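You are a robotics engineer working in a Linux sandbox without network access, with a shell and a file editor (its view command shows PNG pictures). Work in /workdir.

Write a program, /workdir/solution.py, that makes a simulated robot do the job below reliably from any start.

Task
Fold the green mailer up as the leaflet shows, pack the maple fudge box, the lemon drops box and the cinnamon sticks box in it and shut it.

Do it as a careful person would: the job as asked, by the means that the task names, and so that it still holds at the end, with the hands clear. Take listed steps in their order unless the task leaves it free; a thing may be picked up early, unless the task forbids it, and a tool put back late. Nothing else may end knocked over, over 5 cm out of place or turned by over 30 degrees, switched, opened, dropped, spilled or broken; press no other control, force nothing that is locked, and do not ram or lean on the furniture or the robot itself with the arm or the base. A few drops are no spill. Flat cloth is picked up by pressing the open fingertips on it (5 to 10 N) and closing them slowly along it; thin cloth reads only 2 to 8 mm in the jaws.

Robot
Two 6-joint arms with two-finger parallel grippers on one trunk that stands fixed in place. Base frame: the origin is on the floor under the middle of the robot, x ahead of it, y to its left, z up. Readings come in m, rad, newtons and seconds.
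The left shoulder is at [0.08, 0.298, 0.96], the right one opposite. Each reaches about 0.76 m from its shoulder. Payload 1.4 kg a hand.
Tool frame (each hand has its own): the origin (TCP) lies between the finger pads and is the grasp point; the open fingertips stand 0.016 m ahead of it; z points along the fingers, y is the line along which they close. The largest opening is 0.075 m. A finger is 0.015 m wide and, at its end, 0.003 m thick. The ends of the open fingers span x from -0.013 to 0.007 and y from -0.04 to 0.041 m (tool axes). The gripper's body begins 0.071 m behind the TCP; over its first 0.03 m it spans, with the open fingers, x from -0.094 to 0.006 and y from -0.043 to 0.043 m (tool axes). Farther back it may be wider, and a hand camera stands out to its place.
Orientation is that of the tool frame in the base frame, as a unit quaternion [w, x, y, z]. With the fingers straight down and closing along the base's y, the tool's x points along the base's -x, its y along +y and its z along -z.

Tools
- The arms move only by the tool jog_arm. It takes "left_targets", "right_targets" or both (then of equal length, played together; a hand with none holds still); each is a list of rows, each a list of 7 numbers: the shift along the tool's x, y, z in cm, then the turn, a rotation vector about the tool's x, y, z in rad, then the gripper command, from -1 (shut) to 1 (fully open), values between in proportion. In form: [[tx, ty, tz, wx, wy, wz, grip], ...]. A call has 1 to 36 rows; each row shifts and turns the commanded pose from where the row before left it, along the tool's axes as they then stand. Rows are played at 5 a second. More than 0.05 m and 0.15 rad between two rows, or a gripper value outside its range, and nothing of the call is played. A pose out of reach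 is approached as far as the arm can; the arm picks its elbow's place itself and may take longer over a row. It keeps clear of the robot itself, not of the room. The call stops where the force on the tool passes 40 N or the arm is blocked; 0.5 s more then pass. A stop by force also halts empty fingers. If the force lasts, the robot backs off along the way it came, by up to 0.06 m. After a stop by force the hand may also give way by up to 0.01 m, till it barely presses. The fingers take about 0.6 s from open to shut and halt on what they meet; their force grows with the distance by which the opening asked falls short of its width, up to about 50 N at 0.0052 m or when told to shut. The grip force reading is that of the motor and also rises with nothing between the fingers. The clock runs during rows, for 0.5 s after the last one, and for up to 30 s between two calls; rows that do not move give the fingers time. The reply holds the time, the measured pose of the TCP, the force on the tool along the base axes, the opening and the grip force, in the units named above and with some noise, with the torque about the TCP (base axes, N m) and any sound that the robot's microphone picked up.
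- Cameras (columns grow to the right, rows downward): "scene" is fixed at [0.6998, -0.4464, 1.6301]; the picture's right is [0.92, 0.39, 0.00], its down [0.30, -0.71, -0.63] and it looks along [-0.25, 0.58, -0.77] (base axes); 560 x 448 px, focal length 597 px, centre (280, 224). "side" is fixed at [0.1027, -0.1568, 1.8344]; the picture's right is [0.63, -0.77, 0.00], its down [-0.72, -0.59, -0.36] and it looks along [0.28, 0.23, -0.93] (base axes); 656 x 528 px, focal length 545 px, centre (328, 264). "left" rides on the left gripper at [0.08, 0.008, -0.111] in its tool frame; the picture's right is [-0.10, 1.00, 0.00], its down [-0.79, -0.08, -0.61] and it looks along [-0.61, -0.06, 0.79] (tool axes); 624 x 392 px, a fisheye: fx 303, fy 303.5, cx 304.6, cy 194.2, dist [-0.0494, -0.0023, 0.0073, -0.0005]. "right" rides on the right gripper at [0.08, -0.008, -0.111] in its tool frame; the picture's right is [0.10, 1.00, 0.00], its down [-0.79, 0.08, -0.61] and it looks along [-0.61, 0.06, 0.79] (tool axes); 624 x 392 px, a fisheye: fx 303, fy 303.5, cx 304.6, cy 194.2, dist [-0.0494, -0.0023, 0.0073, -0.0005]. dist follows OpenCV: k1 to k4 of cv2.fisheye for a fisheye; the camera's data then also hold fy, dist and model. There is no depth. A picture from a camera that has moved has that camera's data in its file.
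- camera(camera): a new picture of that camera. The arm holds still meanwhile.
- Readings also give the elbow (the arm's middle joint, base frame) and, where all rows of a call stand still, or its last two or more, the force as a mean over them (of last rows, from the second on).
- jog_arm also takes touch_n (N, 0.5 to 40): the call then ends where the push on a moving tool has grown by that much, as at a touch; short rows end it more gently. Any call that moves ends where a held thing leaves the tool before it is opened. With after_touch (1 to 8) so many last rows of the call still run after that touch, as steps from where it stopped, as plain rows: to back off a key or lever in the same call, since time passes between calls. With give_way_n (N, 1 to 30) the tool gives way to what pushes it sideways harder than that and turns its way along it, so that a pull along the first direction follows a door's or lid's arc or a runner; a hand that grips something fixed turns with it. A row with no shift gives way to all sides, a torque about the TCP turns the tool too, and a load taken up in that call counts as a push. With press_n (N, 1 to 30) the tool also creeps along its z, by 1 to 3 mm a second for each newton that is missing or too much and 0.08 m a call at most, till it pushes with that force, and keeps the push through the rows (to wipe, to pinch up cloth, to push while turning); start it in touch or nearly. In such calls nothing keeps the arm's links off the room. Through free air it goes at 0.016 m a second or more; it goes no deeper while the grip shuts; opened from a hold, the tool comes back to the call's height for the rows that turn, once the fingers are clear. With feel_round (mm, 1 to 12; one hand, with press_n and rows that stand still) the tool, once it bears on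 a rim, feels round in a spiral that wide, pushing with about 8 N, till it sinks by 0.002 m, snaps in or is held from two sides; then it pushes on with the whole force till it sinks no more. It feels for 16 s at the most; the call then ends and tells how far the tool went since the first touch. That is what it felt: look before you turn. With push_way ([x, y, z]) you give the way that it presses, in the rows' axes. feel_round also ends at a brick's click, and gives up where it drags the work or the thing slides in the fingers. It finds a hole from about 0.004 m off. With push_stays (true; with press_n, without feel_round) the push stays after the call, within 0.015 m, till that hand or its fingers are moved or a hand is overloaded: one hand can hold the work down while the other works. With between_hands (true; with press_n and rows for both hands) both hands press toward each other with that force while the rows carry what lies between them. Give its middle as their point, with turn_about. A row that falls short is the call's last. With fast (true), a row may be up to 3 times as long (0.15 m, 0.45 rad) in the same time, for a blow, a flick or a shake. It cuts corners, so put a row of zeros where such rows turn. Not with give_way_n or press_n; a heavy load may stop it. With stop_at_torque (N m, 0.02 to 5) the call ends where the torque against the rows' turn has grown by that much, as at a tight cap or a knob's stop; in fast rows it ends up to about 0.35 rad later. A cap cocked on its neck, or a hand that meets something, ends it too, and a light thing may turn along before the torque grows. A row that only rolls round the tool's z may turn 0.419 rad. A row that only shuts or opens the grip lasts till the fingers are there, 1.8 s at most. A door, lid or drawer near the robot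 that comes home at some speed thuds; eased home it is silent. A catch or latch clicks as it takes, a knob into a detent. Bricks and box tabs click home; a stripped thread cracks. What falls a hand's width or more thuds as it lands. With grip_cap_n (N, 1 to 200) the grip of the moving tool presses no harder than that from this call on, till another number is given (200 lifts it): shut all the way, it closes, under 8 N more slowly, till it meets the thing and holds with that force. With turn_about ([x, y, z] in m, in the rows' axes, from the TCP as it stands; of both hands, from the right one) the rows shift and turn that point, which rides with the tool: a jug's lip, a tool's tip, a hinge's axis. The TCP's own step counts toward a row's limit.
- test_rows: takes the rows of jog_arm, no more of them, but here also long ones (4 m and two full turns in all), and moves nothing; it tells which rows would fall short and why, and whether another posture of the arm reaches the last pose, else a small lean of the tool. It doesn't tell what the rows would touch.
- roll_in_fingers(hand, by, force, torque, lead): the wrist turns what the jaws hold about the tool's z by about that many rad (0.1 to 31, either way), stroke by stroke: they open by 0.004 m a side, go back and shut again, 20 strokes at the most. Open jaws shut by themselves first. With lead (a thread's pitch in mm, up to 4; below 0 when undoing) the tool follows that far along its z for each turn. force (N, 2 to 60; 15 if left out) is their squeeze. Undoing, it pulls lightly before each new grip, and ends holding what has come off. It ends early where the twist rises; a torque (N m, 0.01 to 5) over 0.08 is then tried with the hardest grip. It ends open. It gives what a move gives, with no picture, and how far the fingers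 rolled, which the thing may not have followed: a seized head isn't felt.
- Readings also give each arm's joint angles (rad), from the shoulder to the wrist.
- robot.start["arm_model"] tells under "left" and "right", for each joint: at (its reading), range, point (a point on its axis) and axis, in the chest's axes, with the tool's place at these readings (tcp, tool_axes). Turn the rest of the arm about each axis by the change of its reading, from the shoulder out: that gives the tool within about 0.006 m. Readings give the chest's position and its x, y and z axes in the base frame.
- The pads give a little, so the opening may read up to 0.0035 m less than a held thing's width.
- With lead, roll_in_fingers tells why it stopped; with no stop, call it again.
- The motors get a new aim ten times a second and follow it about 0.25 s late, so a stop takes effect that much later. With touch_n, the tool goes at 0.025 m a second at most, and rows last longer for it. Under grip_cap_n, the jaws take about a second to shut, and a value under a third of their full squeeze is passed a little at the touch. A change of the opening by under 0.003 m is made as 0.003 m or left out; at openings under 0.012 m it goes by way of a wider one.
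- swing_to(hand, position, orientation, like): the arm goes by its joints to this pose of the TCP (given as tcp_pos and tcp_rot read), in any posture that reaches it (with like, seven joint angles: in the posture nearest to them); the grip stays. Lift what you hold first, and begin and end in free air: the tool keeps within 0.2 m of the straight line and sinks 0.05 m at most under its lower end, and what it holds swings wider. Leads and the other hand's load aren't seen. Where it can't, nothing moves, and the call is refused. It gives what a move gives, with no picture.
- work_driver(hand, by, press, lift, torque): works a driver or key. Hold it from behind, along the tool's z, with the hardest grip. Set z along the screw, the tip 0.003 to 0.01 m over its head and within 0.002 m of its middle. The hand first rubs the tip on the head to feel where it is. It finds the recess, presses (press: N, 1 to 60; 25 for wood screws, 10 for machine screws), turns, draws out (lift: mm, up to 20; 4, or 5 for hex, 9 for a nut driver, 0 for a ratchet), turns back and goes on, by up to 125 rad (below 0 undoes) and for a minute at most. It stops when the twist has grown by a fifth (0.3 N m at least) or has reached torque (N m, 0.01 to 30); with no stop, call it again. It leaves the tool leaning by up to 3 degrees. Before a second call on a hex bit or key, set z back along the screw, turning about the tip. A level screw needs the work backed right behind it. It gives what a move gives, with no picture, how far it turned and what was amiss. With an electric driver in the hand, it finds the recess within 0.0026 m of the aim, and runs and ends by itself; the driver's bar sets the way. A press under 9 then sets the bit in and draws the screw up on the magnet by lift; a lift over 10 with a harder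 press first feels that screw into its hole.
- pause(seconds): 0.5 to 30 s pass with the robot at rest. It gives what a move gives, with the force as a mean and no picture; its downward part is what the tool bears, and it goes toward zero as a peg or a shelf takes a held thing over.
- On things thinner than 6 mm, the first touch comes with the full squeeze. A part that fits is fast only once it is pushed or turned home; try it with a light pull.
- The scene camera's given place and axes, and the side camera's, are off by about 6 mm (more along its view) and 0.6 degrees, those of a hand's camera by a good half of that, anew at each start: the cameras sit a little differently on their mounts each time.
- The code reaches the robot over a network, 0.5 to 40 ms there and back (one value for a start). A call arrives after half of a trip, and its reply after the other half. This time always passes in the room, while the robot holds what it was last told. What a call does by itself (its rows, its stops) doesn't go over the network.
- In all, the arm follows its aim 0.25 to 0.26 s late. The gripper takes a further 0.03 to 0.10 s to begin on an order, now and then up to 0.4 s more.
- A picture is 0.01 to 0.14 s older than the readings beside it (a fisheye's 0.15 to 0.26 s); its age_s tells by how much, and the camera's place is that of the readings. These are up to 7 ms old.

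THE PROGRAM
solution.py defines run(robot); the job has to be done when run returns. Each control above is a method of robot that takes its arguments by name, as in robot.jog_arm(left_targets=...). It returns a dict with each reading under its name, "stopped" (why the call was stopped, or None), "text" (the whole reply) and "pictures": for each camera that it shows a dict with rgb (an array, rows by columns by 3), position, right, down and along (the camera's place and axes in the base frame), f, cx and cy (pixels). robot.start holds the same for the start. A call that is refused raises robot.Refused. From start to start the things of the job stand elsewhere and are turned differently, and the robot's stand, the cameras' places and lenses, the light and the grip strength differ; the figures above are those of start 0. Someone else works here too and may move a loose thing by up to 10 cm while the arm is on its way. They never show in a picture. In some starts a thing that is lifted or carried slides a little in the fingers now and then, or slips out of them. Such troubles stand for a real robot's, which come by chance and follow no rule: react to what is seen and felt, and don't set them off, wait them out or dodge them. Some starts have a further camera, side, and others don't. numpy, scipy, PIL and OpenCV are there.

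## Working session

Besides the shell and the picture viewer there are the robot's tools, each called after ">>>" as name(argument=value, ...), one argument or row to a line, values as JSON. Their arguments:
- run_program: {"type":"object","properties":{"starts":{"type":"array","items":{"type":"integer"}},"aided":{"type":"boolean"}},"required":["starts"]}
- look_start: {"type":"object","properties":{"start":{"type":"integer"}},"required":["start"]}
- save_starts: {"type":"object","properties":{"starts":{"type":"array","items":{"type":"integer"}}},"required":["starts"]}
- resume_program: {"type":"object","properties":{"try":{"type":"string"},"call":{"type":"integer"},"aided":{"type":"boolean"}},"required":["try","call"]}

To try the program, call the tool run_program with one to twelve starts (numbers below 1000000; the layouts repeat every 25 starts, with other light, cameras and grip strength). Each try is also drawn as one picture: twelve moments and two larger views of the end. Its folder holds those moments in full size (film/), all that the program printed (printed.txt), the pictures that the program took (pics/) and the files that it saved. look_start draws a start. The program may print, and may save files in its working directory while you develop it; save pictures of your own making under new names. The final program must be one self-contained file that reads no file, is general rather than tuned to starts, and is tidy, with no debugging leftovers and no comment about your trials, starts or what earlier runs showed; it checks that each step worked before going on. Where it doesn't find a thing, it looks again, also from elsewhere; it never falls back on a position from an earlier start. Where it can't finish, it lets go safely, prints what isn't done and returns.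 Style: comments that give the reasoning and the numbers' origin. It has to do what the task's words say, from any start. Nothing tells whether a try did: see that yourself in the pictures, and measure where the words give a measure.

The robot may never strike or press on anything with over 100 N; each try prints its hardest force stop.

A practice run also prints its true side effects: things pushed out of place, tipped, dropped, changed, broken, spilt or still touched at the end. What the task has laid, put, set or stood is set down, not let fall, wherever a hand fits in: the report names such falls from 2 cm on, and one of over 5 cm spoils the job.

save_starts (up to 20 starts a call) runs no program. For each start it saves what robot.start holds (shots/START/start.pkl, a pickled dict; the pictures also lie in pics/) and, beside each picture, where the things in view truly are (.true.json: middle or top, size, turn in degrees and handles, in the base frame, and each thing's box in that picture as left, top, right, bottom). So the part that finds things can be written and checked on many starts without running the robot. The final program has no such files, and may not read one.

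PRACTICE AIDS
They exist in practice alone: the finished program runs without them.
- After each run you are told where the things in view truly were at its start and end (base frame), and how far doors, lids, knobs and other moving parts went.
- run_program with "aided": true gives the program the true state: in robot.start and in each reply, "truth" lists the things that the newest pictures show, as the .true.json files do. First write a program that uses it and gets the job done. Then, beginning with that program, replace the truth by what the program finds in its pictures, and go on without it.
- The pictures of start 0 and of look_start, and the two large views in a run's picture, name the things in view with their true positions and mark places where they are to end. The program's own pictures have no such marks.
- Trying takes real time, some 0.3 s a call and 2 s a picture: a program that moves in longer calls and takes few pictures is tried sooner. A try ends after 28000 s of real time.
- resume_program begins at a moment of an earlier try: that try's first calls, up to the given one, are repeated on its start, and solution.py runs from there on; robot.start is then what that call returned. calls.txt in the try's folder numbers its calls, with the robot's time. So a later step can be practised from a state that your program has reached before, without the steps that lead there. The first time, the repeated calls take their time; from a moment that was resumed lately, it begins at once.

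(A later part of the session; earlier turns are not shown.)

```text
truly, at the start (base frame, m): green mailer middle [0.288, 0.154, 0.751], turned -52.0 degrees; maple fudge box middle [0.51, -0.168, 0.774], turned -45.0 degrees; green mailer inside top [0.291, 0.156, 0.753], turned -52.0 degrees; lemon drops box middle [0.573, -0.106, 0.774], turned -45.0 degrees; cinnamon sticks box middle [0.635, -0.044, 0.774], turned -45.0 degrees; green mailer back wall middle [0.36, 0.211, 0.751], turned to -0.0 degrees (shut 90.0, open 0.0); green mailer front wall middle [0.216, 0.097, 0.751], turned to 0.0 degrees (shut 90.0, open 0.0); green mailer left outer wall middle [0.208, 0.255, 0.751], turned to -0.0 degrees (shut 90.0, open 0.0); green mailer right outer wall middle [0.368, 0.053, 0.751], turned to -0.0 degrees (shut 90.0, open 0.0); green mailer left back ear middle [0.287, 0.301, 0.751], turned to 0.0 degrees (shut 90.0, open 0.0); green mailer right back ear middle [0.43, 0.12, 0.751], turned to 0.0 degrees (shut 90.0, open 0.0); green mailer left front ear middle [0.145, 0.188, 0.751], turned to -0.0 degrees (shut 90.0, open 0.0); green mailer right front ear middle [0.288, 0.007, 0.751], turned to -0.0 degrees (shut 90.0, open 0.0); green mailer left wall top middle [0.183, 0.285, 0.751], turned to 0.0 degrees (shut 90.0, open 0.0); green mailer right wall top middle [0.392, 0.023, 0.751], turned to 0.0 degrees (shut 90.0, open 0.0); green mailer lid middle [0.431, 0.268, 0.751], turned to -0.0 degrees (shut 90.0, open 0.0)
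truly, at the end (base frame, m): green mailer left wall top middle [0.3, 0.149, 0.823], turned to 80.9 degrees (shut 90.0, open 0.0)
truly, parts that move: green mailer back wall turns from 90 (shut) to 0 (open) degrees: -0 at the start, -0.7 to 103.3 on the way, 90.3 at the end; green mailer front wall turns from 90 (shut) to 0 (open) degrees: 0 at the start, 0 to 157.2 on the way, 90 at the end; green mailer left outer wall turns from 90 (shut) to 0 (open) degrees: -0 at the start, -2.2 to 90.4 on the way, 89.7 at the end; green mailer right outer wall turns from 90 (shut) to 0 (open) degrees: -0 at the start, -4.6 to 90.4 on the way, 89.7 at the end; green mailer left back ear turns from 90 (shut) to 0 (open) degrees: 0 at the start, -71.1 to 144 on the way, 89.5 at the end; green mailer right back ear turns from 90 (shut) to 0 (open) degrees: 0 at the start, -72 to 0.3 on the way, -68.2 at the end; green mailer left front ear turns from 90 (shut) to 0 (open) degrees: -0 at the start, -60.3 to 148.1 on the way, 89.5 at the end; green mailer right front ear turns from 90 (shut) to 0 (open) degrees: -0 at the start, -60.3 to 153.3 on the way, 89.5 at the end
While folding the back: the mailer is not where it was.
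While folding the back: the mailer is not where it was.
The END
calls 1234 wall 1534 cpu 116

start 29: the program ran to its end; ended at 1695 s after 1257 calls; force stops 0; side effects: none; picture: runs/070_start29/film.png
truly, at the start (base frame, m): green mailer middle [0.417, -0.141, 0.751], turned -80.0 degrees; maple fudge box middle [0.342, -0.53, 0.774], turned -90.0 degrees; green mailer inside top [0.421, -0.141, 0.753], turned -80.0 degrees; lemon drops box middle [0.43, -0.53, 0.774], turned -90.0 degrees; cinnamon sticks box middle [0.518, -0.53, 0.774], turned -90.0 degrees; green mailer left front ear middle [0.308, -0.043, 0.751], turned to -0.0 degrees (shut 90.0, open 0.0); green mailer left wall top middle [0.388, 0.024, 0.751], turned to 0.0 degrees (shut 90.0, open 0.0); green mailer left outer wall middle [0.395, -0.014, 0.751], turned to -0.0 degrees (shut 90.0, open 0.0); green mailer left inner wall middle [0.382, 0.062, 0.751], turned to 0.0 degrees (shut 90.0, open 0.0); green mailer front wall middle [0.327, -0.157, 0.751], turned to 0.0 degrees (shut 90.0, open 0.0); green mailer left back ear middle [0.487, -0.012, 0.751], turned to 0.0 degrees (shut 90.0, open 0.0); green mailer right front ear middle [0.347, -0.27, 0.751], turned to -0.0 degrees (shut 90.0, open 0.0); presents board middle [0.43, -0.53, 0.758], turned -90.0 degrees; green mailer right inner wall middle [0.452, -0.344, 0.751], turned to 0.0 degrees (shut 90.0, open 0.0); green mailer back wall middle [0.508, -0.126, 0.751], turned to -0.0 degrees (shut 90.0, open 0.0); green mailer right wall top middle [0.446, -0.307, 0.751], turned to 0.0 degrees (shut 90.0, open 0.0)
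truly, at the end (base frame, m): green mailer middle [0.323, 0.037, 0.751], turned -122.0 degrees; blue gym shorts middle [0.47, 0.498, 0.785], its own corners (two of the hem, then the upper outer ends) [[0.501, 0.541, 0.755], [0.403, 0.521, 0.755], [0.404, 0.559, 0.774], [0.48, 0.608, 0.756]], the middle of its top edge [0.384, 0.496, 0.807], 21% lying open; presents board middle [0.43, -0.53, 0.758], turned -90.0 degrees; shallow washing basket middle [0.46, 0.49, 0.772], turned 0.0 degrees
truly, parts that move: green mailer left front ear turns from 90 (shut) to 0 (open) degrees: -0 at the start, -64.6 to 144.9 on the way, 89.5 at the end; green mailer left wall top turns from 90 (shut) to 0 (open) degrees: 0 at the start, -5.7 to 97.3 on the way, 82.2 at the end; green mailer left outer wall turns from 90 (shut) to 0 (open) degrees: -0 at the start, -3.9 to 90.4 on the way, 89.7 at the end; green mailer left inner wall turns from 90 (shut) to 0 (open) degrees: 0 at the start, 0 to 109.5 on the way, 97.3 at the end; green mailer front wall turns from 90 (shut) to 0 (open) degrees: 0 at the start, 0 to 158.4 on the way, 90.4 at the end; green mailer left back ear turns from 90 (shut) to 0 (open) degrees: 0 at the start, -70.6 to 143.8 on the way, 89.5 at the end; green mailer right front ear turns from 90 (shut) to 0 (open) degrees: -0 at the start, -64.6 to 159.6 on the way, 89.5 at the end; green mailer right inner wall turns from 90 (shut) to 0 (open) degrees: 0 at the start, -0.2 to 110.3 on the way, 97.7 at the end
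While folding the front: the edge has slipped out of the pinch.
While folding the back: the mailer is not where it was.
While folding the lid: the hand was held up.
FAILED there is no place at which the lid can be folded
calls 1257 wall 1544 cpu 126

start 34: the program did not end by itself; ended at 71 s after 37 calls; force stops 0; side effects: none; picture: runs/070_start34/film.png
truly, at the start (base frame, m): green mailer middle [0.317, 0.04, 0.751], turned -82.0 degrees; maple fudge box middle [0.242, -0.38, 0.774], turned -90.0 degrees; green mailer inside top [0.321, 0.04, 0.753], turned -82.0 degrees; lemon drops box middle [0.33, -0.38, 0.774], turned -90.0 degrees; cinnamon sticks box middle [0.418, -0.38, 0.774], turned -90.0 degrees; green mailer right front ear middle [0.244, -0.087, 0.751], turned to -0.0 degrees (shut 90.0, open 0.0); green mailer right outer wall middle [0.335, -0.088, 0.751], turned to -0.0 degrees (shut 90.0, open 0.0); presents board middle [0.33, -0.38, 0.758], turned -90.0 degrees; green mailer front wall middle [0.226, 0.027, 0.751], turned to 0.0 degrees (shut 90.0, open 0.0); green mailer right wall top middle [0.341, -0.126, 0.751], turned to 0.0 degrees (shut 90.0, open 0.0); green mailer right inner wall middle [0.346, -0.164, 0.751], turned to 0.0 degrees (shut 90.0, open 0.0); green mailer right back ear middle [0.423, -0.061, 0.751], turned to 0.0 degrees (shut 90.0, open 0.0); green mailer back wall middle [0.409, 0.053, 0.751], turned to -0.0 degrees (shut 90.0, open 0.0); green mailer left front ear middle [0.211, 0.141, 0.751], turned to -0.0 degrees (shut 90.0, open 0.0); green mailer left outer wall middle [0.299, 0.168, 0.751], turned to -0.0 degrees (shut 90.0, open 0.0); green mailer right lid wing middle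 [0.513, -0.042, 0.751], turned to 0.0 degrees (shut 90.0, open 0.0)
truly, at the end (base frame, m): green mailer middle [0.317, 0.04, 0.751], turned -82.0 degrees; maple fudge box middle [0.242, -0.38, 0.774], turned -90.0 degrees; green mailer inside top [0.321, 0.04, 0.753], turned -82.0 degrees; lemon drops box middle [0.33, -0.38, 0.774], turned -90.0 degrees; cinnamon sticks box middle [0.418, -0.38, 0.774], turned -90.0 degrees; presents board middle [0.33, -0.38, 0.758], turned -90.0 degrees; shallow washing basket middle [0.36, 0.64, 0.772], turned 0.0 degrees; green mailer left inner wall middle [0.288, 0.244, 0.751], turned to 0.0 degrees (shut 90.0, open 0.0); green mailer left wall top middle [0.294, 0.206, 0.751], turned to 0.0 degrees (shut 90.0, open 0.0)
truly, parts that move: green mailer right front ear turns from 90 (shut) to 0 (open) degrees: -0 at the start, -0 to -0 on the way, -0 at the end; green mailer right outer wall turns from 90 (shut) to 0 (open) degrees: -0 at the start, -0 to -0 on the way, -0 at the end; green mailer front wall turns from 90 (shut) to 0 (open) degrees: 0 at the start, 0 to 0 on the way, 0 at the end; green mailer right wall top turns from 90 (shut) to 0 (open) degrees: 0 at the start, 0 to 0 on the way, 0 at the end; green mailer right inner wall turns from 90 (shut) to 0 (open) degrees: 0 at the start, 0 to 0 on the way, 0 at the end; green mailer right back ear turns from 90 (shut) to 0 (open) degrees: 0 at the start, 0 to 0 on the way, 0 at the end; green mailer back wall turns from 90 (shut) to 0 (open) degrees: -0 at the start, -0 to -0 on the way, -0 at the end; green mailer left front ear turns from 90 (shut) to 0 (open) degrees: -0 at the start, -0 to -0 on the way, -0 at the end

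start 39: the program ran to its end; ended at 1266 s after 881 calls; force stops 3, the hardest at 40 N; side effects: none; picture: runs/070_start39/film.png
truly, at the start (base frame, m): green mailer middle [0.319, 0.226, 0.751], turned -78.0 degrees; maple fudge box middle [0.546, -0.133, 0.774], turned -45.0 degrees; green mailer inside top [0.323, 0.227, 0.753], turned -78.0 degrees; lemon drops box middle [0.608, -0.071, 0.774], turned -45.0 degrees; cinnamon sticks box middle [0.67, -0.009, 0.774], turned -45.0 degrees; green mailer right outer wall middle [0.346, 0.1, 0.751], turned to -0.0 degrees (shut 90.0, open 0.0); green mailer back wall middle [0.409, 0.245, 0.751], turned to -0.0 degrees (shut 90.0, open 0.0); green mailer right back ear middle [0.432, 0.132, 0.751], turned to 0.0 degrees (shut 90.0, open 0.0); green mailer front wall middle [0.229, 0.207, 0.751], turned to 0.0 degrees (shut 90.0, open 0.0); green mailer right inner wall middle [0.362, 0.024, 0.751], turned to 0.0 degrees (shut 90.0, open 0.0); green mailer right wall top middle [0.354, 0.062, 0.751], turned to 0.0 degrees (shut 90.0, open 0.0); green mailer right front ear middle [0.255, 0.094, 0.751], turned to -0.0 degrees (shut 90.0, open 0.0); green mailer lid middle [0.497, 0.264, 0.751], turned to -0.0 degrees (shut 90.0, open 0.0); green mailer right lid wing middle [0.52, 0.158, 0.751], turned to 0.0 degrees (shut 90.0, open 0.0); green mailer left outer wall middle [0.292, 0.352, 0.751], turned to -0.0 degrees (shut 90.0, open 0.0); green mailer left back ear middle [0.383, 0.358, 0.751], turned to 0.0 degrees (shut 90.0, open 0.0)
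truly, at the end (base frame, m): green mailer middle [0.321, 0.118, 0.751], turned -44.0 degrees; maple fudge box middle [0.557, -0.105, 0.774], turned -45.0 degrees; green mailer inside top [0.324, 0.121, 0.753], turned -44.0 degrees; lemon drops box middle [0.608, -0.071, 0.774], turned -45.0 degrees; cinnamon sticks box middle [0.67, -0.009, 0.774], turned -45.0 degrees; green mailer left lid wing middle [0.306, 0.258, 0.866], turned to -1.0 degrees (shut 90.0, open 0.0); green mailer tuck flap middle [0.42, 0.221, 0.935], turned to 0.2 degrees (shut 90.0, open 0.0); green mailer left wall top middle [0.256, 0.18, 0.823], turned to 82.7 degrees (shut 90.0, open 0.0); green mailer lid middle [0.384, 0.183, 0.866], turned to -36.6 degrees (shut 90.0, open 0.0); green mailer left back ear middle [0.278, 0.203, 0.786], turned to 89.5 degrees (shut 90.0, open 0.0); green mailer left outer wall middle [0.254, 0.183, 0.787], turned to 89.7 degrees (shut 90.0, open 0.0); green mailer left inner wall middle [0.259, 0.178, 0.788], turned to 96.7 degrees (shut 90.0, open 0.0)
truly, parts that move: green mailer right outer wall turns from 90 (shut) to 0 (open) degrees: -0 at the start, -3.3 to 90.4 on the way, 89.7 at the end; green mailer back wall turns from 90 (shut) to 0 (open) degrees: -0 at the start, -1.6 to 110.4 on the way, 89.4 at the end; green mailer right back ear turns from 90 (shut) to 0 (open) degrees: 0 at the start, -76 to 156 on the way, 89.5 at the end; green mailer front wall turns from 90 (shut) to 0 (open) degrees: 0 at the start, 0 to 161.2 on the way, 90 at the end; green mailer right inner wall turns from 90 (shut) to 0 (open) degrees: 0 at the start, 0 to 108 on the way, 98.5 at the end; green mailer right wall top turns from 90 (shut) to 0 (open) degrees: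 0 at the start, -5.8 to 98.1 on the way, 80.8 at the end; green mailer right front ear turns from 90 (shut) to 0 (open) degrees: -0 at the start, -73.1 to 159.3 on the way, 89.5 at the end; green mailer lid turns from 90 (shut) to 0 (open) degrees: -0 at the start, -68.8 to 41.5 on the way, -36.6 at the end
While folding the front: the edge has slipped out of the pinch.
While folding the front: the edge has slipped out of the pinch.
While packing the maple fudge box: a finger has come down on it.
FAILED the maple fudge box is not in the mailer
calls 881 wall 1182 cpu 96

start 28: the program ran to its end; ended at 1921 s after 1471 calls; force stops 0; side effects: none; picture: runs/070_start28/film.png
truly, at the start (base frame, m): green mailer middle [0.318, 0.235, 0.751], turned -44.0 degrees; maple fudge box middle [0.511, -0.098, 0.774], turned -45.0 degrees; green mailer inside top [0.321, 0.238, 0.753], turned -44.0 degrees; lemon drops box middle [0.573, -0.035, 0.774], turned -45.0 degrees; cinnamon sticks box middle [0.635, 0.027, 0.774], turned -45.0 degrees; green mailer back wall middle [0.382, 0.301, 0.751], turned to -0.0 degrees (shut 90.0, open 0.0); green mailer front wall middle [0.254, 0.169, 0.751], turned to 0.0 degrees (shut 90.0, open 0.0); green mailer left outer wall middle [0.225, 0.325, 0.751], turned to -0.0 degrees (shut 90.0, open 0.0); green mailer left back ear middle [0.298, 0.38, 0.751], turned to 0.0 degrees (shut 90.0, open 0.0); green mailer right outer wall middle [0.411, 0.145, 0.751], turned to -0.0 degrees (shut 90.0, open 0.0); green mailer left front ear middle [0.172, 0.25, 0.751], turned to -0.0 degrees (shut 90.0, open 0.0); green mailer right back ear middle [0.464, 0.22, 0.751], turned to 0.0 degrees (shut 90.0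, open 0.0); green mailer right front ear middle [0.338, 0.09, 0.751], turned to -0.0 degrees (shut 90.0, open 0.0); green mailer left wall top middle [0.197, 0.352, 0.751], turned to 0.0 degrees (shut 90.0, open 0.0); green mailer right wall top middle [0.439, 0.118, 0.751], turned to 0.0 degrees (shut 90.0, open 0.0); green mailer lid middle [0.445, 0.366, 0.751], turned to -0.0 degrees (shut 90.0, open 0.0)
truly, at the end (base frame, m): green mailer middle [0.322, 0.196, 0.751], turned -107.0 degrees; green mailer tuck flap middle [0.261, 0.215, 0.873], turned to 58.3 degrees (shut 90.0, open 0.0); green mailer left wall top middle [0.349, 0.282, 0.823], turned to 83.1 degrees (shut 90.0, open 0.0); green mailer left outer wall middle [0.35, 0.285, 0.787], turned to 89.7 degrees (shut 90.0, open 0.0); green mailer lid middle [0.332, 0.193, 0.854], turned to 53.9 degrees (shut 90.0, open 0.0); green mailer front wall middle [0.269, 0.212, 0.787], turned to 90.9 degrees (shut 90.0, open 0.0)
truly, parts that move: green mailer back wall turns from 90 (shut) to 0 (open) degrees: -0 at the start, -1 to 95.4 on the way, 91.1 at the end; green mailer front wall turns from 90 (shut) to 0 (open) degrees: 0 at the start, 0 to 159.2 on the way, 90.9 at the end; green mailer left outer wall turns from 90 (shut) to 0 (open) degrees: -0 at the start, -6.3 to 90.4 on the way, 89.7 at the end; green mailer left back ear turns from 90 (shut) to 0 (open) degrees: 0 at the start, -75.9 to 147.1 on the way, 89.5 at the end; green mailer right outer wall turns from 90 (shut) to 0 (open) degrees: -0 at the start, -2.8 to 90.4 on the way, 89.7 at the end; green mailer left front ear turns from 90 (shut) to 0 (open) degrees: -0 at the start, -66.9 to 145.8 on the way, 89.5 at the end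; green mailer right back ear turns from 90 (shut) to 0 (open) degrees: 0 at the start, -75.9 to 150.8 on the way, 89.5 at the end; green mailer right front ear turns from 90 (shut) to 0 (open) degrees: -0 at the start, -66.9 to 152.8 on the way, 89.5 at the end
While folding the tuck: the mailer is not where it was.
While folding the lid: the hand was held up.
FAILED the lid does not stay folded
calls 1471 wall 1802 cpu 136

start 50: the program ran to its end; ended at 836 s after 616 calls; force stops 1, the hardest at 40 N; side effects: none; picture: runs/070_start50/film.png
truly, at the start (base frame, m): green mailer middle [0.325, 0.269, 0.751], turned -36.0 degrees; maple fudge box middle [0.546, -0.062, 0.774], turned -45.0 degrees; green mailer inside top [0.327, 0.272, 0.753], turned -36.0 degrees; lemon drops box middle [0.608, 0.0, 0.774], turned -45.0 degrees; cinnamon sticks box middle [0.67, 0.062, 0.774], turned -45.0 degrees; green mailer front wall middle [0.271, 0.195, 0.751], turned to 0.0 degrees (shut 90.0, open 0.0); green mailer left front ear middle [0.179, 0.264, 0.751], turned to -0.0 degrees (shut 90.0, open 0.0); green mailer right front ear middle [0.364, 0.128, 0.751], turned to -0.0 degrees (shut 90.0, open 0.0); green mailer left outer wall middle [0.221, 0.345, 0.751], turned to -0.0 degrees (shut 90.0, open 0.0); green mailer right outer wall middle [0.429, 0.193, 0.751], turned to -0.0 degrees (shut 90.0, open 0.0); green mailer back wall middle [0.379, 0.343, 0.751], turned to -0.0 degrees (shut 90.0, open 0.0); green mailer left wall top middle [0.19, 0.368, 0.751], turned to 0.0 degrees (shut 90.0, open 0.0); green mailer right wall top middle [0.461, 0.17, 0.751], turned to 0.0 degrees (shut 90.0, open 0.0); green mailer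 left back ear middle [0.286, 0.41, 0.751], turned to 0.0 degrees (shut 90.0, open 0.0); green mailer right back ear middle [0.472, 0.274, 0.751], turned to 0.0 degrees (shut 90.0, open 0.0); green mailer left inner wall middle [0.159, 0.391, 0.751], turned to 0.0 degrees (shut 90.0, open 0.0)
truly, at the end (base frame, m): green mailer middle [0.365, 0.233, 0.751], turned -95.0 degrees; maple fudge box middle [0.546, -0.062, 0.774], turned -45.0 degrees; green mailer inside top [0.369, 0.233, 0.753], turned -95.0 degrees; lemon drops box middle [0.608, 0.0, 0.774], turned -45.0 degrees; cinnamon sticks box middle [0.67, 0.062, 0.774], turned -45.0 degrees; green mailer left wall top middle [0.374, 0.323, 0.823], turned to 80.4 degrees (shut 90.0, open 0.0); green mailer left front ear middle [0.341, 0.326, 0.787], turned to 89.5 degrees (shut 90.0, open 0.0); green mailer left lid wing middle [0.468, 0.333, 0.866], turned to -0.2 degrees (shut 90.0, open 0.0); green mailer left outer wall middle [0.374, 0.327, 0.787], turned to 89.7 degrees (shut 90.0, open 0.0); green mailer left inner wall middle [0.373, 0.319, 0.789], turned to 98.9 degrees (shut 90.0, open 0.0); green mailer front wall middle [0.308, 0.239, 0.787], turned to 87.9 degrees (shut 90.0, open 0.0); green mailer lid middle [0.458, 0.225, 0.866], turned to -34.8 degrees (shut 90.0, open 0.0); green mailer tuck flap middle [0.51, 0.22, 0.935], turned to 0.0 degrees (shut 90.0, open 0.0); green mailer back wall middle [0.423, 0.228, 0.787], turned to 87.6 degrees (shut 90.0, open 0.0)
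truly, parts that move: green mailer front wall turns from 90 (shut) to 0 (open) degrees: 0 at the start, 0 to 160.6 on the way, 87.9 at the end; green mailer left front ear turns from 90 (shut) to 0 (open) degrees: -0 at the start, -71.4 to 148.9 on the way, 89.5 at the end; green mailer right front ear turns from 90 (shut) to 0 (open) degrees: -0 at the start, -71.4 to 2.7 on the way, -38.6 at the end; green mailer left outer wall turns from 90 (shut) to 0 (open) degrees: -0 at the start, -2.6 to 90.4 on the way, 89.7 at the end; green mailer right outer wall turns from 90 (shut) to 0 (open) degrees: -0 at the start, -4.4 to 3.6 on the way, 0.2 at the end; green mailer back wall turns from 90 (shut) to 0 (open) degrees: -0 at the start, -0.6 to 104.3 on the way, 87.6 at the end; green mailer left wall top turns from 90 (shut) to 0 (open) degrees: 0 at the start, -5.8 to 98 on the way, 80.4 at the end; green mailer right wall top turns from 90 (shut) to 0 (open) degrees: 0 at the start, -5.8 to 4.6 on the way, -1.7 at the end
While folding the back: the mailer is not where it was.
While folding the back: the mailer is not where it was.
While folding the outer L: the hand was held up.
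FAILED there is no place at which the back ear R can be folded
calls 616 wall 794 cpu 49

start 42: the program ran to its end; ended at 2071 s after 1555 calls; force stops 0; side effects: none; picture: runs/070_start42/film.png
truly, at the start (base frame, m): green mailer middle [0.339, 0.254, 0.751], turned -68.0 degrees; maple fudge box middle [0.581, -0.098, 0.774], turned -45.0 degrees; green mailer inside top [0.343, 0.256, 0.753], turned -68.0 degrees; lemon drops box middle [0.643, -0.035, 0.774], turned -45.0 degrees; cinnamon sticks box middle [0.706, 0.027, 0.774], turned -45.0 degrees; green mailer front wall middle [0.255, 0.219, 0.751], turned to 0.0 degrees (shut 90.0, open 0.0); green mailer right outer wall middle [0.389, 0.135, 0.751], turned to -0.0 degrees (shut 90.0, open 0.0); green mailer back wall middle [0.425, 0.289, 0.751], turned to -0.0 degrees (shut 90.0, open 0.0); green mailer right front ear middle [0.3, 0.113, 0.751], turned to -0.0 degrees (shut 90.0, open 0.0); green mailer right back ear middle [0.467, 0.182, 0.751], turned to 0.0 degrees (shut 90.0, open 0.0); green mailer right wall top middle [0.404, 0.099, 0.751], turned to 0.0 degrees (shut 90.0, open 0.0); green mailer left outer wall middle [0.29, 0.373, 0.751], turned to -0.0 degrees (shut 90.0, open 0.0); green mailer left front ear middle [0.212, 0.326, 0.751], turned to -0.0 degrees (shut 90.0, open 0.0); green mailer left back ear middle [0.379, 0.395, 0.751], turned to 0.0 degrees (shut 90.0, open 0.0); green mailer right inner wall middle [0.418, 0.064, 0.751], turned to 0.0 degrees (shut 90.0, open 0.0); green mailer left wall top middle [0.275, 0.409, 0.751], turned to 0.0 degrees (shut 90.0, open 0.0)
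truly, at the end (base frame, m): green mailer middle [0.331, 0.221, 0.751], turned -104.0 degrees; maple fudge box middle [0.31, 0.219, 0.761], turned -102.0 degrees; green mailer tuck flap middle [0.269, 0.237, 0.873], turned to 58.7 degrees (shut 90.0, open 0.0); green mailer left outer wall middle [0.353, 0.312, 0.787], turned to 89.7 degrees (shut 90.0, open 0.0); green mailer lid middle [0.341, 0.219, 0.854], turned to 53.7 degrees (shut 90.0, open 0.0); green mailer front wall middle [0.277, 0.235, 0.787], turned to 90.9 degrees (shut 90.0, open 0.0); green mailer right lid wing middle [0.308, 0.147, 0.833], turned to 98.9 degrees (shut 90.0, open 0.0); green mailer back wall middle [0.385, 0.208, 0.787], turned to 91.1 degrees (shut 90.0, open 0.0); green mailer right wall top middle [0.31, 0.134, 0.823], turned to 83.3 degrees (shut 90.0, open 0.0)
truly, parts that move: green mailer front wall turns from 90 (shut) to 0 (open) degrees: 0 at the start, 0 to 160.5 on the way, 90.9 at the end; green mailer right outer wall turns from 90 (shut) to 0 (open) degrees: -0 at the start, -3.1 to 90.4 on the way, 89.7 at the end; green mailer back wall turns from 90 (shut) to 0 (open) degrees: -0 at the start, -0.1 to 106.7 on the way, 91.1 at the end; green mailer right front ear turns from 90 (shut) to 0 (open) degrees: -0 at the start, -71.1 to 152.4 on the way, 89.5 at the end; green mailer right back ear turns from 90 (shut) to 0 (open) degrees: 0 at the start, -69.8 to 160.4 on the way, 89.5 at the end; green mailer right wall top turns from 90 (shut) to 0 (open) degrees: 0 at the start, -4.1 to 98.1 on the way, 83.3 at the end; green mailer left outer wall turns from 90 (shut) to 0 (open) degrees: -0 at the start, -2 to 90.4 on the way, 89.7 at the end; green mailer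 left front ear turns from 90 (shut) to 0 (open) degrees: -0 at the start, -71.1 to 148.6 on the way, 89.5 at the end
While folding the back: the mailer is not where it was.
While moving the mailer: the mailer is not where it was.
While moving the mailer: the mailer is not where it was.
While moving the mailer: the mailer is not where it was.
While moving the mailer: the mailer is not where it was.
While folding the lid: the hand was held up.
FAILED the lid does not stay folded
calls 1555 wall 2003 cpu 202

start 33: the program ran to its end; ended at 1880 s after 1427 calls; force stops 1, the hardest at 40 N; side effects: none; picture: runs/070_start33/film.png
truly, at the start (base frame, m): green mailer middle [0.401, 0.186, 0.751], turned -44.0 degrees; maple fudge box middle [0.581, -0.098, 0.774], turned -45.0 degrees; green mailer inside top [0.404, 0.189, 0.753], turned -44.0 degrees; lemon drops box middle [0.643, -0.035, 0.774], turned -45.0 degrees; cinnamon sticks box middle [0.706, 0.027, 0.774], turned -45.0 degrees; green mailer left outer wall middle [0.308, 0.275, 0.751], turned to -0.0 degrees (shut 90.0, open 0.0); green mailer left front ear middle [0.255, 0.2, 0.751], turned to -0.0 degrees (shut 90.0, open 0.0); green mailer left wall top middle [0.279, 0.302, 0.751], turned to 0.0 degrees (shut 90.0, open 0.0); green mailer front wall middle [0.338, 0.12, 0.751], turned to 0.0 degrees (shut 90.0, open 0.0); green mailer left back ear middle [0.38, 0.331, 0.751], turned to 0.0 degrees (shut 90.0, open 0.0); green mailer left inner wall middle [0.252, 0.328, 0.751], turned to 0.0 degrees (shut 90.0, open 0.0); green mailer back wall middle [0.465, 0.253, 0.751], turned to -0.0 degrees (shut 90.0, open 0.0); green mailer right front ear middle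 [0.422, 0.041, 0.751], turned to -0.0 degrees (shut 90.0, open 0.0); green mailer left lid wing middle [0.448, 0.393, 0.751], turned to 0.0 degrees (shut 90.0, open 0.0); green mailer right outer wall middle [0.495, 0.097, 0.751], turned to -0.0 degrees (shut 90.0, open 0.0); green mailer lid middle [0.527, 0.318, 0.751], turned to -0.0 degrees (shut 90.0, open 0.0)
truly, at the end (base frame, m): green mailer middle [0.401, 0.212, 0.751], turned -90.0 degrees; green mailer tuck flap middle [0.335, 0.212, 0.876], turned to 48.7 degrees (shut 90.0, open 0.0); green mailer left lid wing middle [0.397, 0.293, 0.831], turned to 93.1 degrees (shut 90.0, open 0.0); green mailer left wall top middle [0.402, 0.303, 0.823], turned to 77.4 degrees (shut 90.0, open 0.0); green mailer left outer wall middle [0.402, 0.306, 0.787], turned to 89.7 degrees (shut 90.0, open 0.0); green mailer left inner wall middle [0.402, 0.299, 0.789], turned to 101.9 degrees (shut 90.0, open 0.0); green mailer lid middle [0.411, 0.212, 0.853], turned to 55.2 degrees (shut 90.0, open 0.0); green mailer front wall middle [0.345, 0.212, 0.787], turned to 90.6 degrees (shut 90.0, open 0.0)
truly, parts that move: green mailer left outer wall turns from 90 (shut) to 0 (open) degrees: -0 at the start, -1.6 to 90.4 on the way, 89.7 at the end; green mailer left front ear turns from 90 (shut) to 0 (open) degrees: -0 at the start, -68.3 to 149.6 on the way, 89.5 at the end; green mailer left wall top turns from 90 (shut) to 0 (open) degrees: 0 at the start, -5.8 to 88.7 on the way, 77.4 at the end; green mailer front wall turns from 90 (shut) to 0 (open) degrees: 0 at the start, 0 to 160.2 on the way, 90.6 at the end; green mailer left back ear turns from 90 (shut) to 0 (open) degrees: 0 at the start, -74.3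 to 149.9 on the way, 89.5 at the end; green mailer left inner wall turns from 90 (shut) to 0 (open) degrees: 0 at the start, 0 to 110.1 on the way, 101.9 at the end; green mailer back wall turns from 90 (shut) to 0 (open) degrees: -0 at the start, -0.2 to 102.5 on the way, 91.1 at the end; green mailer right front ear turns from 90 (shut) to 0 (open) degrees: -0 at the start, -68.3 to 162.5 on the way, 89.5 at the end
While packing the lemon drops box: a finger has come down on it.
While folding the tuck: the mailer is not where it was.
While folding the lid: the hand was held up.
While folding the lid: the hand was held up.
While folding the lid: the hand was held up.
While folding the lid: the hand was held up.
FAILED the lid does not stay folded
calls 1427 wall 1813 cpu 104

start 30: the program ran to its end; ended at 1674 s after 1268 calls; force stops 0; side effects: none; picture: runs/070_start30/film.png
truly, at the start (base frame, m): green mailer middle [0.312, 0.151, 0.751], turned -65.0 degrees; maple fudge box middle [0.51, -0.168, 0.774], turned -45.0 degrees; green mailer inside top [0.316, 0.152, 0.753], turned -65.0 degrees; lemon drops box middle [0.573, -0.106, 0.774], turned -45.0 degrees; cinnamon sticks box middle [0.635, -0.044, 0.774], turned -45.0 degrees; green mailer front wall middle [0.229, 0.112, 0.751], turned to 0.0 degrees (shut 90.0, open 0.0); green mailer back wall middle [0.395, 0.19, 0.751], turned to -0.0 degrees (shut 90.0, open 0.0); green mailer left outer wall middle [0.257, 0.267, 0.751], turned to -0.0 degrees (shut 90.0, open 0.0); green mailer left front ear middle [0.181, 0.216, 0.751], turned to -0.0 degrees (shut 90.0, open 0.0); green mailer right outer wall middle [0.367, 0.034, 0.751], turned to -0.0 degrees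 (shut 90.0, open 0.0); green mailer right front ear middle [0.279, 0.008, 0.751], turned to -0.0 degrees (shut 90.0, open 0.0); green mailer left back ear middle [0.345, 0.293, 0.751], turned to 0.0 degrees (shut 90.0, open 0.0); green mailer right back ear middle [0.443, 0.085, 0.751], turned to 0.0 degrees (shut 90.0, open 0.0); green mailer left wall top middle [0.24, 0.303, 0.751], turned to 0.0 degrees (shut 90.0, open 0.0); green mailer right wall top middle [0.383, -0.001, 0.751], turned to 0.0 degrees (shut 90.0, open 0.0); green mailer right inner wall middle [0.4, -0.036, 0.751], turned to 0.0 degrees (shut 90.0, open 0.0)
truly, at the end (base frame, m): green mailer middle [0.34, 0.095, 0.751], turned -55.0 degrees; green mailer left wall top middle [0.289, 0.169, 0.823], turned to 81.7 degrees (shut 90.0, open 0.0); green mailer left outer wall middle [0.287, 0.172, 0.787], turned to 89.7 degrees (shut 90.0, open 0.0); green mailer left lid wing middle [0.296, 0.163, 0.794], turned to 92.1 degrees (shut 90.0, open 0.0); green mailer left inner wall middle [0.291, 0.166, 0.789], turned to 97.6 degrees (shut 90.0, open 0.0)
truly, parts that move: green mailer front wall turns from 90 (shut) to 0 (open) degrees: 0 at the start, 0 to 159.9 on the way, 89.5 at the end; green mailer back wall turns from 90 (shut) to 0 (open) degrees: -0 at the start, -0.4 to 108 on the way, 90.9 at the end; green mailer left outer wall turns from 90 (shut) to 0 (open) degrees: -0 at the start, -4.6 to 90.4 on the way, 89.7 at the end; green mailer left front ear turns from 90 (shut) to 0 (open) degrees: -0 at the start, -69.1 to 147.3 on the way, 89.5 at the end; green mailer right outer wall turns from 90 (shut) to 0 (open) degrees: -0 at the start, -2.2 to 90.4 on the way, 89.7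 at the end; green mailer right front ear turns from 90 (shut) to 0 (open) degrees: -0 at the start, -69.1 to 151.7 on the way, 89.5 at the end; green mailer left back ear turns from 90 (shut) to 0 (open) degrees: 0 at the start, -72.6 to 143.4 on the way, 89.5 at the end; green mailer right back ear turns from 90 (shut) to 0 (open) degrees: 0 at the start, -72.6 to 155 on the way, 89.5 at the end
While folding the lid: the hand was held up.
FAILED there is no place at which the lid can be folded
calls 1268 wall 1497 cpu 103
```

```bash
cd /workdir; ls runs/070_start34; cat runs/070_start34/printed.txt | tail; tail -3 runs/070_start34/calls.txt; for s in 29 28 30 43; do echo == $s; awk '/--- lid shut/{f=1} f' runs/070_start$s/notes.txt | cut -c1-150 | head -27; done
```

```text
calls.txt
ck_F.pkl
ck_calib.pkl
ck_survey.pkl
film
film.png
pics
printed.txt
solution.py
35 65.6 s pause
36 65.6 s camera
37 71.3 s jog_arm
== 29
--- lid shut right 9
   look 1047 right 1  [0 -2 -2] [-3 3 0] innerL:97>102
  1049 arc: off [0 -1 1] w 75.0 F [-8 5 3]  moved [1 4 0]
  1053 arc: off [-2 4 0] w 74.9 F [-7 5 3] lid=-18 tuck=77 moved [1 4 0]
  1057 arc: off [0 0 0] w 75.0 F [-7 4 3] back=91 lid=5 tuck=88 moved [1 4 0]
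  1060 arc: off [0 -4 0] w 58.5 F [-5 2 2] lid=22 tuck=98 moved [1 4 0]
  1063 arc: off [0 0 0] w 45.0 F [-3 0 4] lid=32 tuck=113 moved [1 4 0]
  1065 arc: off [-1 0 -1] w 46.2 F [1 -1 8] Ft [1 3 -2] lid=47 moved [1 6 0]
  1066 arc: off [0 -3 -5] w 46.2 F [0 -2 7] Ft [0 3 0] lid=62 tuck=111 moved [1 7 0]
  1067 arc: off [-1 0 -6] w 43.7 F [0 0 6] Ft [3 2 1] lid=74 moved [1 9 0]
  1068 arc: off [-2 0 -6] w 43.7 F [-4 0 2] Ft [5 2 3]  moved [1 9 0]
  1069 arc: off [-2 0 -5] w 43.7 F [-5 1 1] Ft [6 2 5]  moved [1 9 0]
  1070 arc: off [15 -9 -14] rot [-3 -3 -1] w 47.9 F [-6 2 1] Ft [5 2 7] lid=81 tuck=98 moved [13 1 0]
While folding the lid: the hand was held up.
   1076 see0 329/364 ['lid 41'] [-2 3 0] innerL:97>102 | lid=43 tuck=70
--- lid shut left 12
   look 1080 left 1  [0 1 -1] [-2 3 0] innerL:97>102
  1082 arc: off [0 -8 -7] w 75.0 F [1 -2 2]  moved [1 3 0]
  1083 arc: off [1 0 -2] w 75.0 F [-2 -6 -1] tuck=72 moved [2 5 0]
  1084 arc: off [1 -1 1] w 75.0 F [-3 -7 -1] Ft [1 4 3]  moved [2 5 0]
  1085 arc: off [0 -5 -1] w 61.2 F [0 -1 2] Ft [1 4 3] lid=45 tuck=78 moved [1 8 0]
  1086 arc: off [1 -3 1] w 45.4 F [0 0 3] Ft [1 4 2] lid=47 tuck=81 moved [1 17 -1]
  1088 arc: off [-1 -3 -2] w 48.5 F [1 4 1] lid=60 moved [0 19 -1]
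  1089 arc: off [-2 -3 -4] w 48.5 F [2 4 1] Ft [1 3 3] lid=70 tuck=76 moved [0 19 -1]
  1090 arc: off [-1 0 -3] w 44.6 F [1 5 0] Ft [2 2 4] lid=78 tuck=72 moved [0 20 -1]
  1091 arc: off [-1 1 -3] w 44.6 F [0 2 -1] Ft [3 4 5]  moved [0 20 -1]
  1092 arc: off [0 1 -2] w 44.5 F [-1 1 -2] Ft [4 5 7]  moved [0 20 -1]
== 28
--- lid shut left 10
   look 1112 left 1  [-3 -2 -2] [-7 3 0] innerL:96>102
  1114 arc: off [-3 -2 3] w 75.1 F [0 7 3] Ft [1 6 1] lid=-37 moved [2 7 0]
  1118 arc: off [1 5 0] w 75.1 F [-1 7 2] Ft [1 5 1] lid=-20 tuck=79 moved [2 7 0]
  1122 arc: off [1 -1 1] w 75.1 F [-1 7 2] Ft [0 4 0] back=91 lid=2 tuck=87 moved [2 7 0]
  1125 arc: off [1 -2 0] w 60.9 F [1 5 2] Ft [0 5 -2] lid=18 tuck=98 moved [2 7 0]
  1128 arc: off [1 -2 0] w 45.2 F [0 4 3] Ft [-1 5 -3] lid=30 tuck=112 moved [2 8 0]
  1130 arc: off [-2 2 -2] w 49.0 F [-1 1 4] Ft [0 8 -4] lid=42 tuck=120 moved [2 8 0]
  1131 arc: off [-2 4 1] w 46.4 F [-1 1 6] Ft [1 9 -5] lid=48 tuck=124 moved [2 8 0]
  lag left 22 [0 0.01 0.02 0.03 0.07 0.02]
Stopped: stopped in row 2 (left hand): the held thing left the tool; the comman
  1132 arc: off [-1 1 -3] w 45.2 F [-1 0 2] lid=67 tuck=121 moved [2 8 0]
  1133 arc: off [-3 0 -5] w 45.5 F [2 0 3] Ft [-1 0 3]  moved [1 7 0]
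  1134 arc: off [-5 -3 -6] w 45.2 F [3 2 0] Ft [-1 -1 5] lid=69 tuck=119 moved [0 6 0]
  1135 arc: off [-5 -18 -10] rot [-4 2 0] w 47.0 F [0 5 2] Ft [-3 -2 5] lid=74 tuck=114 moved [-1 -10 0]
While folding the lid: the hand was held up.
   1141 see0 498/606 ['lid 38'] [-9 3 0] innerL:96>102 | lid=37 tuck=73
--- lid shut left 12
   look 1145 left 1  [1 0 -2] [-9 3 0] innerL:96>102
  1147 arc: off [-1 -3 -2] w 75.1 F [1 -1 2] Ft [-3 -3 -1]  moved [3 9 0]
  1148 arc: off [0 -4 0] w 75.1 F [0 -4 1] Ft [-4 -2 -1] tuck=75 moved [3 9 0]
  1149 arc: off [0 -6 -2] w 75.1 F [-3 -5 -1] Ft [-4 -2 0] tuck=82 moved [3 9 0]
  1150 arc: off [3 -2 0] w 60.9 F [0 2 3] Ft [-4 -1 0] tuck=86 moved [3 15 0]
  1151 arc: off [2 -2 2] w 45.2 F [0 -1 4] Ft [-4 0 -1] lid=41 tuck=90 moved [3 19 0]
  1153 arc: off [-1 -1 -1] w 47.6 F [3 2 2] Ft [-5 -1 0] lid=56 moved [2 22 0]
  1154 arc: off [-2 -2 -1] w 47.6 F [3 3 2] Ft [-4 -1 1] lid=65 tuck=86 moved [2 22 0]
  1155 arc: off [0 1 -2] w 44.1 F [2 3 2] Ft [-3 0 2] lid=74 tuck=84 moved [2 23 0]
== 30
--- lid shut left 9
   look 1058 left 1  [-2 1 -2] [-2 -1 -1] 
  1060 arc: off [3 0 4] w 75.0 F [5 7 3] Ft [-8 -11 -8] lid=-37 moved [-1 2 1]
  1064 arc: off [2 4 -1] w 75.0 F [5 6 3] Ft [-5 -7 -5] lid=-17 tuck=76 moved [-1 2 1]
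  1068 arc: off [1 1 1] w 75.0 F [5 4 3] Ft [-5 -6 -5] lid=7 tuck=85 moved [-1 2 1]
  1071 arc: off [0 -1 1] w 60.9 F [5 3 3] Ft [-6 -4 -5] lid=24 tuck=93 moved [-1 2 1]
  1074 arc: off [0 -3 0] w 45.3 F [2 0 4] Ft [-4 -1 -4] lid=38 tuck=104 moved [-1 4 1]
  1076 arc: off [-3 0 1] w 48.3 F [0 -1 7] Ft [-5 -1 -5] back=91 lid=47 tuck=110 moved [-2 5 1]
  1077 arc: off [-4 -2 -4] w 48.3 F [0 -1 8] Ft [-4 -1 -3] lid=62 tuck=107 moved [-2 5 1]
  lag left 29 [0 0.03 0.04 0.01 0.03 0.03]
Stopped: stopped in row 2 (left hand): the held thing left the tool; the comman
  1078 arc: off [-1 0 -4] w 44.4 F [0 -1 2] lid=74 moved [-1 6 1]
  1079 arc: off [-1 0 -6] w 44.7 F [0 -1 4] Ft [-1 0 3] lid=76 moved [-2 5 1]
  1080 arc: off [-1 -1 -6] w 44.7 F [1 -1 1] Ft [-3 0 6] tuck=105 moved [-2 5 1]
  1081 arc: off [-15 -18 -9] rot [-4 3 0] w 47.7 F [5 4 1] Ft [-1 1 6] lid=80 tuck=99 moved [-12 -12 0]
While folding the lid: the hand was held up.
   1087 see0 489/594 ['lid 60'] [-1 -3 0]  | lid=61 tuck=106
--- lid shut left 11
   look 1090 left 1  [0 -1 2] [-1 -2 0] 
  1092 arc: off [1 -5 -9] w 75.0 F [1 -1 2]  moved [-2 2 0]
  1094 arc: off [1 0 -1] w 75.0 F [-1 -1 -4] Ft [5 2 5]  moved [-2 2 0]
  1096 arc: off [-5 1 1] w 75.0 F [0 -2 -3] Ft [6 2 4]  moved [-2 2 0]
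  1097 arc: off [-1 -2 2] w 60.9 F [2 1 1] Ft [8 3 4]  moved [-2 2 0]
  1098 arc: off [1 -2 1] w 45.0 F [0 1 3] Ft [5 2 3]  moved [-2 2 0]
  1100 arc: off [1 0 1] w 48.0 F [1 1 3] lid=74 tuck=102 moved [-2 2 0]
  1101 arc: off [2 0 -5] w 47.7 F [0 0 4] lid=85 tuck=94 moved [-2 2 0]
  1102 arc: off [2 1 -4] w 44.7 F [0 2 3] Ft [0 -1 3] lid=91 tuck=89 moved [-2 2 0]
== 43
--- lid shut left 9
   look 1112 left 1  [-1 -2 -3] [-1 5 0] beR:-68>90
  1114 arc: off [2 -1 1] w 74.7 F [5 8 3] Ft [-5 -6 -4] lid=-38 moved [4 -1 0]
  1118 arc: off [2 3 1] w 74.7 F [4 6 3] lid=-18 tuck=75 moved [4 -1 0]
  1122 arc: off [0 -1 0] w 74.7 F [5 5 3] lid=6 tuck=86 moved [4 -1 0]
  1125 arc: off [0 -2 0] w 59.8 F [3 3 3] Ft [-2 -1 -3] lid=22 tuck=95 moved [4 -1 0]
  1128 arc: off [0 -2 -1] w 44.3 F [1 0 4] lid=37 tuck=107 moved [4 2 0]
  1130 arc: off [-1 1 1] w 46.2 F [0 0 6] Ft [-3 0 -3] lid=45 tuck=115 moved [4 2 0]
  1131 arc: off [0 -4 -5] w 46.2 F [0 -2 7] Ft [-3 2 -1] lid=63 tuck=108 moved [4 2 0]
  1132 arc: off [0 -2 -6] w 43.7 F [2 0 5] Ft [-4 1 2] lid=74 tuck=106 moved [4 2 0]
  1133 arc: off [0 -2 -6] w 43.7 F [2 0 1] Ft [-4 0 4]  moved [4 2 0]
  1134 arc: off [-1 -1 -4] w 43.7 F [2 0 -1] Ft [-5 0 6]  moved [3 3 0]
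  1135 arc: off [-12 -7 -5] w 47.7 F [4 2 1] Ft [-4 0 6] tuck=102 moved [-3 -5 0]
  1136 arc: off [-14 -10 -5] rot [-2 3 1] w 51.8 F [3 3 0] Ft [-3 1 5]  moved [-3 -6 1]
  1137 arc: off [-3 -9 -2] w 55.8 F [1 2 0] Ft [-2 2 5]  moved [-3 -6 0]
  1138 arc: off [-1 -6 -3] w 59.8 F [-3 0 1] Ft [-3 3 5]  moved [-3 -6 0]
  1139 arc: off [0 -2 0] w 64.8 F [-1 0 2] Ft [-3 3 5]  moved [-3 -6 0]
  1140 arc: off [0 1 -1] w 69.8 F [-3 -2 3] Ft [-4 2 5]  moved [-3 -6 0]
  1141 arc: off [3 8 1] w 74.7 F [-3 -2 4] Ft [-3 1 6] lid=76 moved [-3 -6 1]
  1142 arc: off [3 7 0] w 74.7 F [-5 -4 2] Ft [-2 2 7] lid=86 tuck=93 moved [-3 -6 1]
  1143 pressed: off [3 7 0] w 74.7 F [-4 -4 2] Ft [-2 2 7]  moved [-3 -6 1]
   1148 see0 336/442 ['lid 85'] [-1 3 0]  | 
--- lid shut left 0
   look 1151 left 1  [-2 -2 -1] [0 2 0] 
  1154 arc: off [0 -7 2] w 74.7 F [0 -5 11] Ft [-4 3 -2] lid=92 tuck=88 moved [3 1 0]
  1157 arc: off [0 1 -2] w 74.7 F [0 1 -2] Ft [-3 -1 4]  moved [3 1 0]
  1160 arc: off [3 1 4] w 74.7 F [-5 -2 -1]  moved [3 1 0]
```

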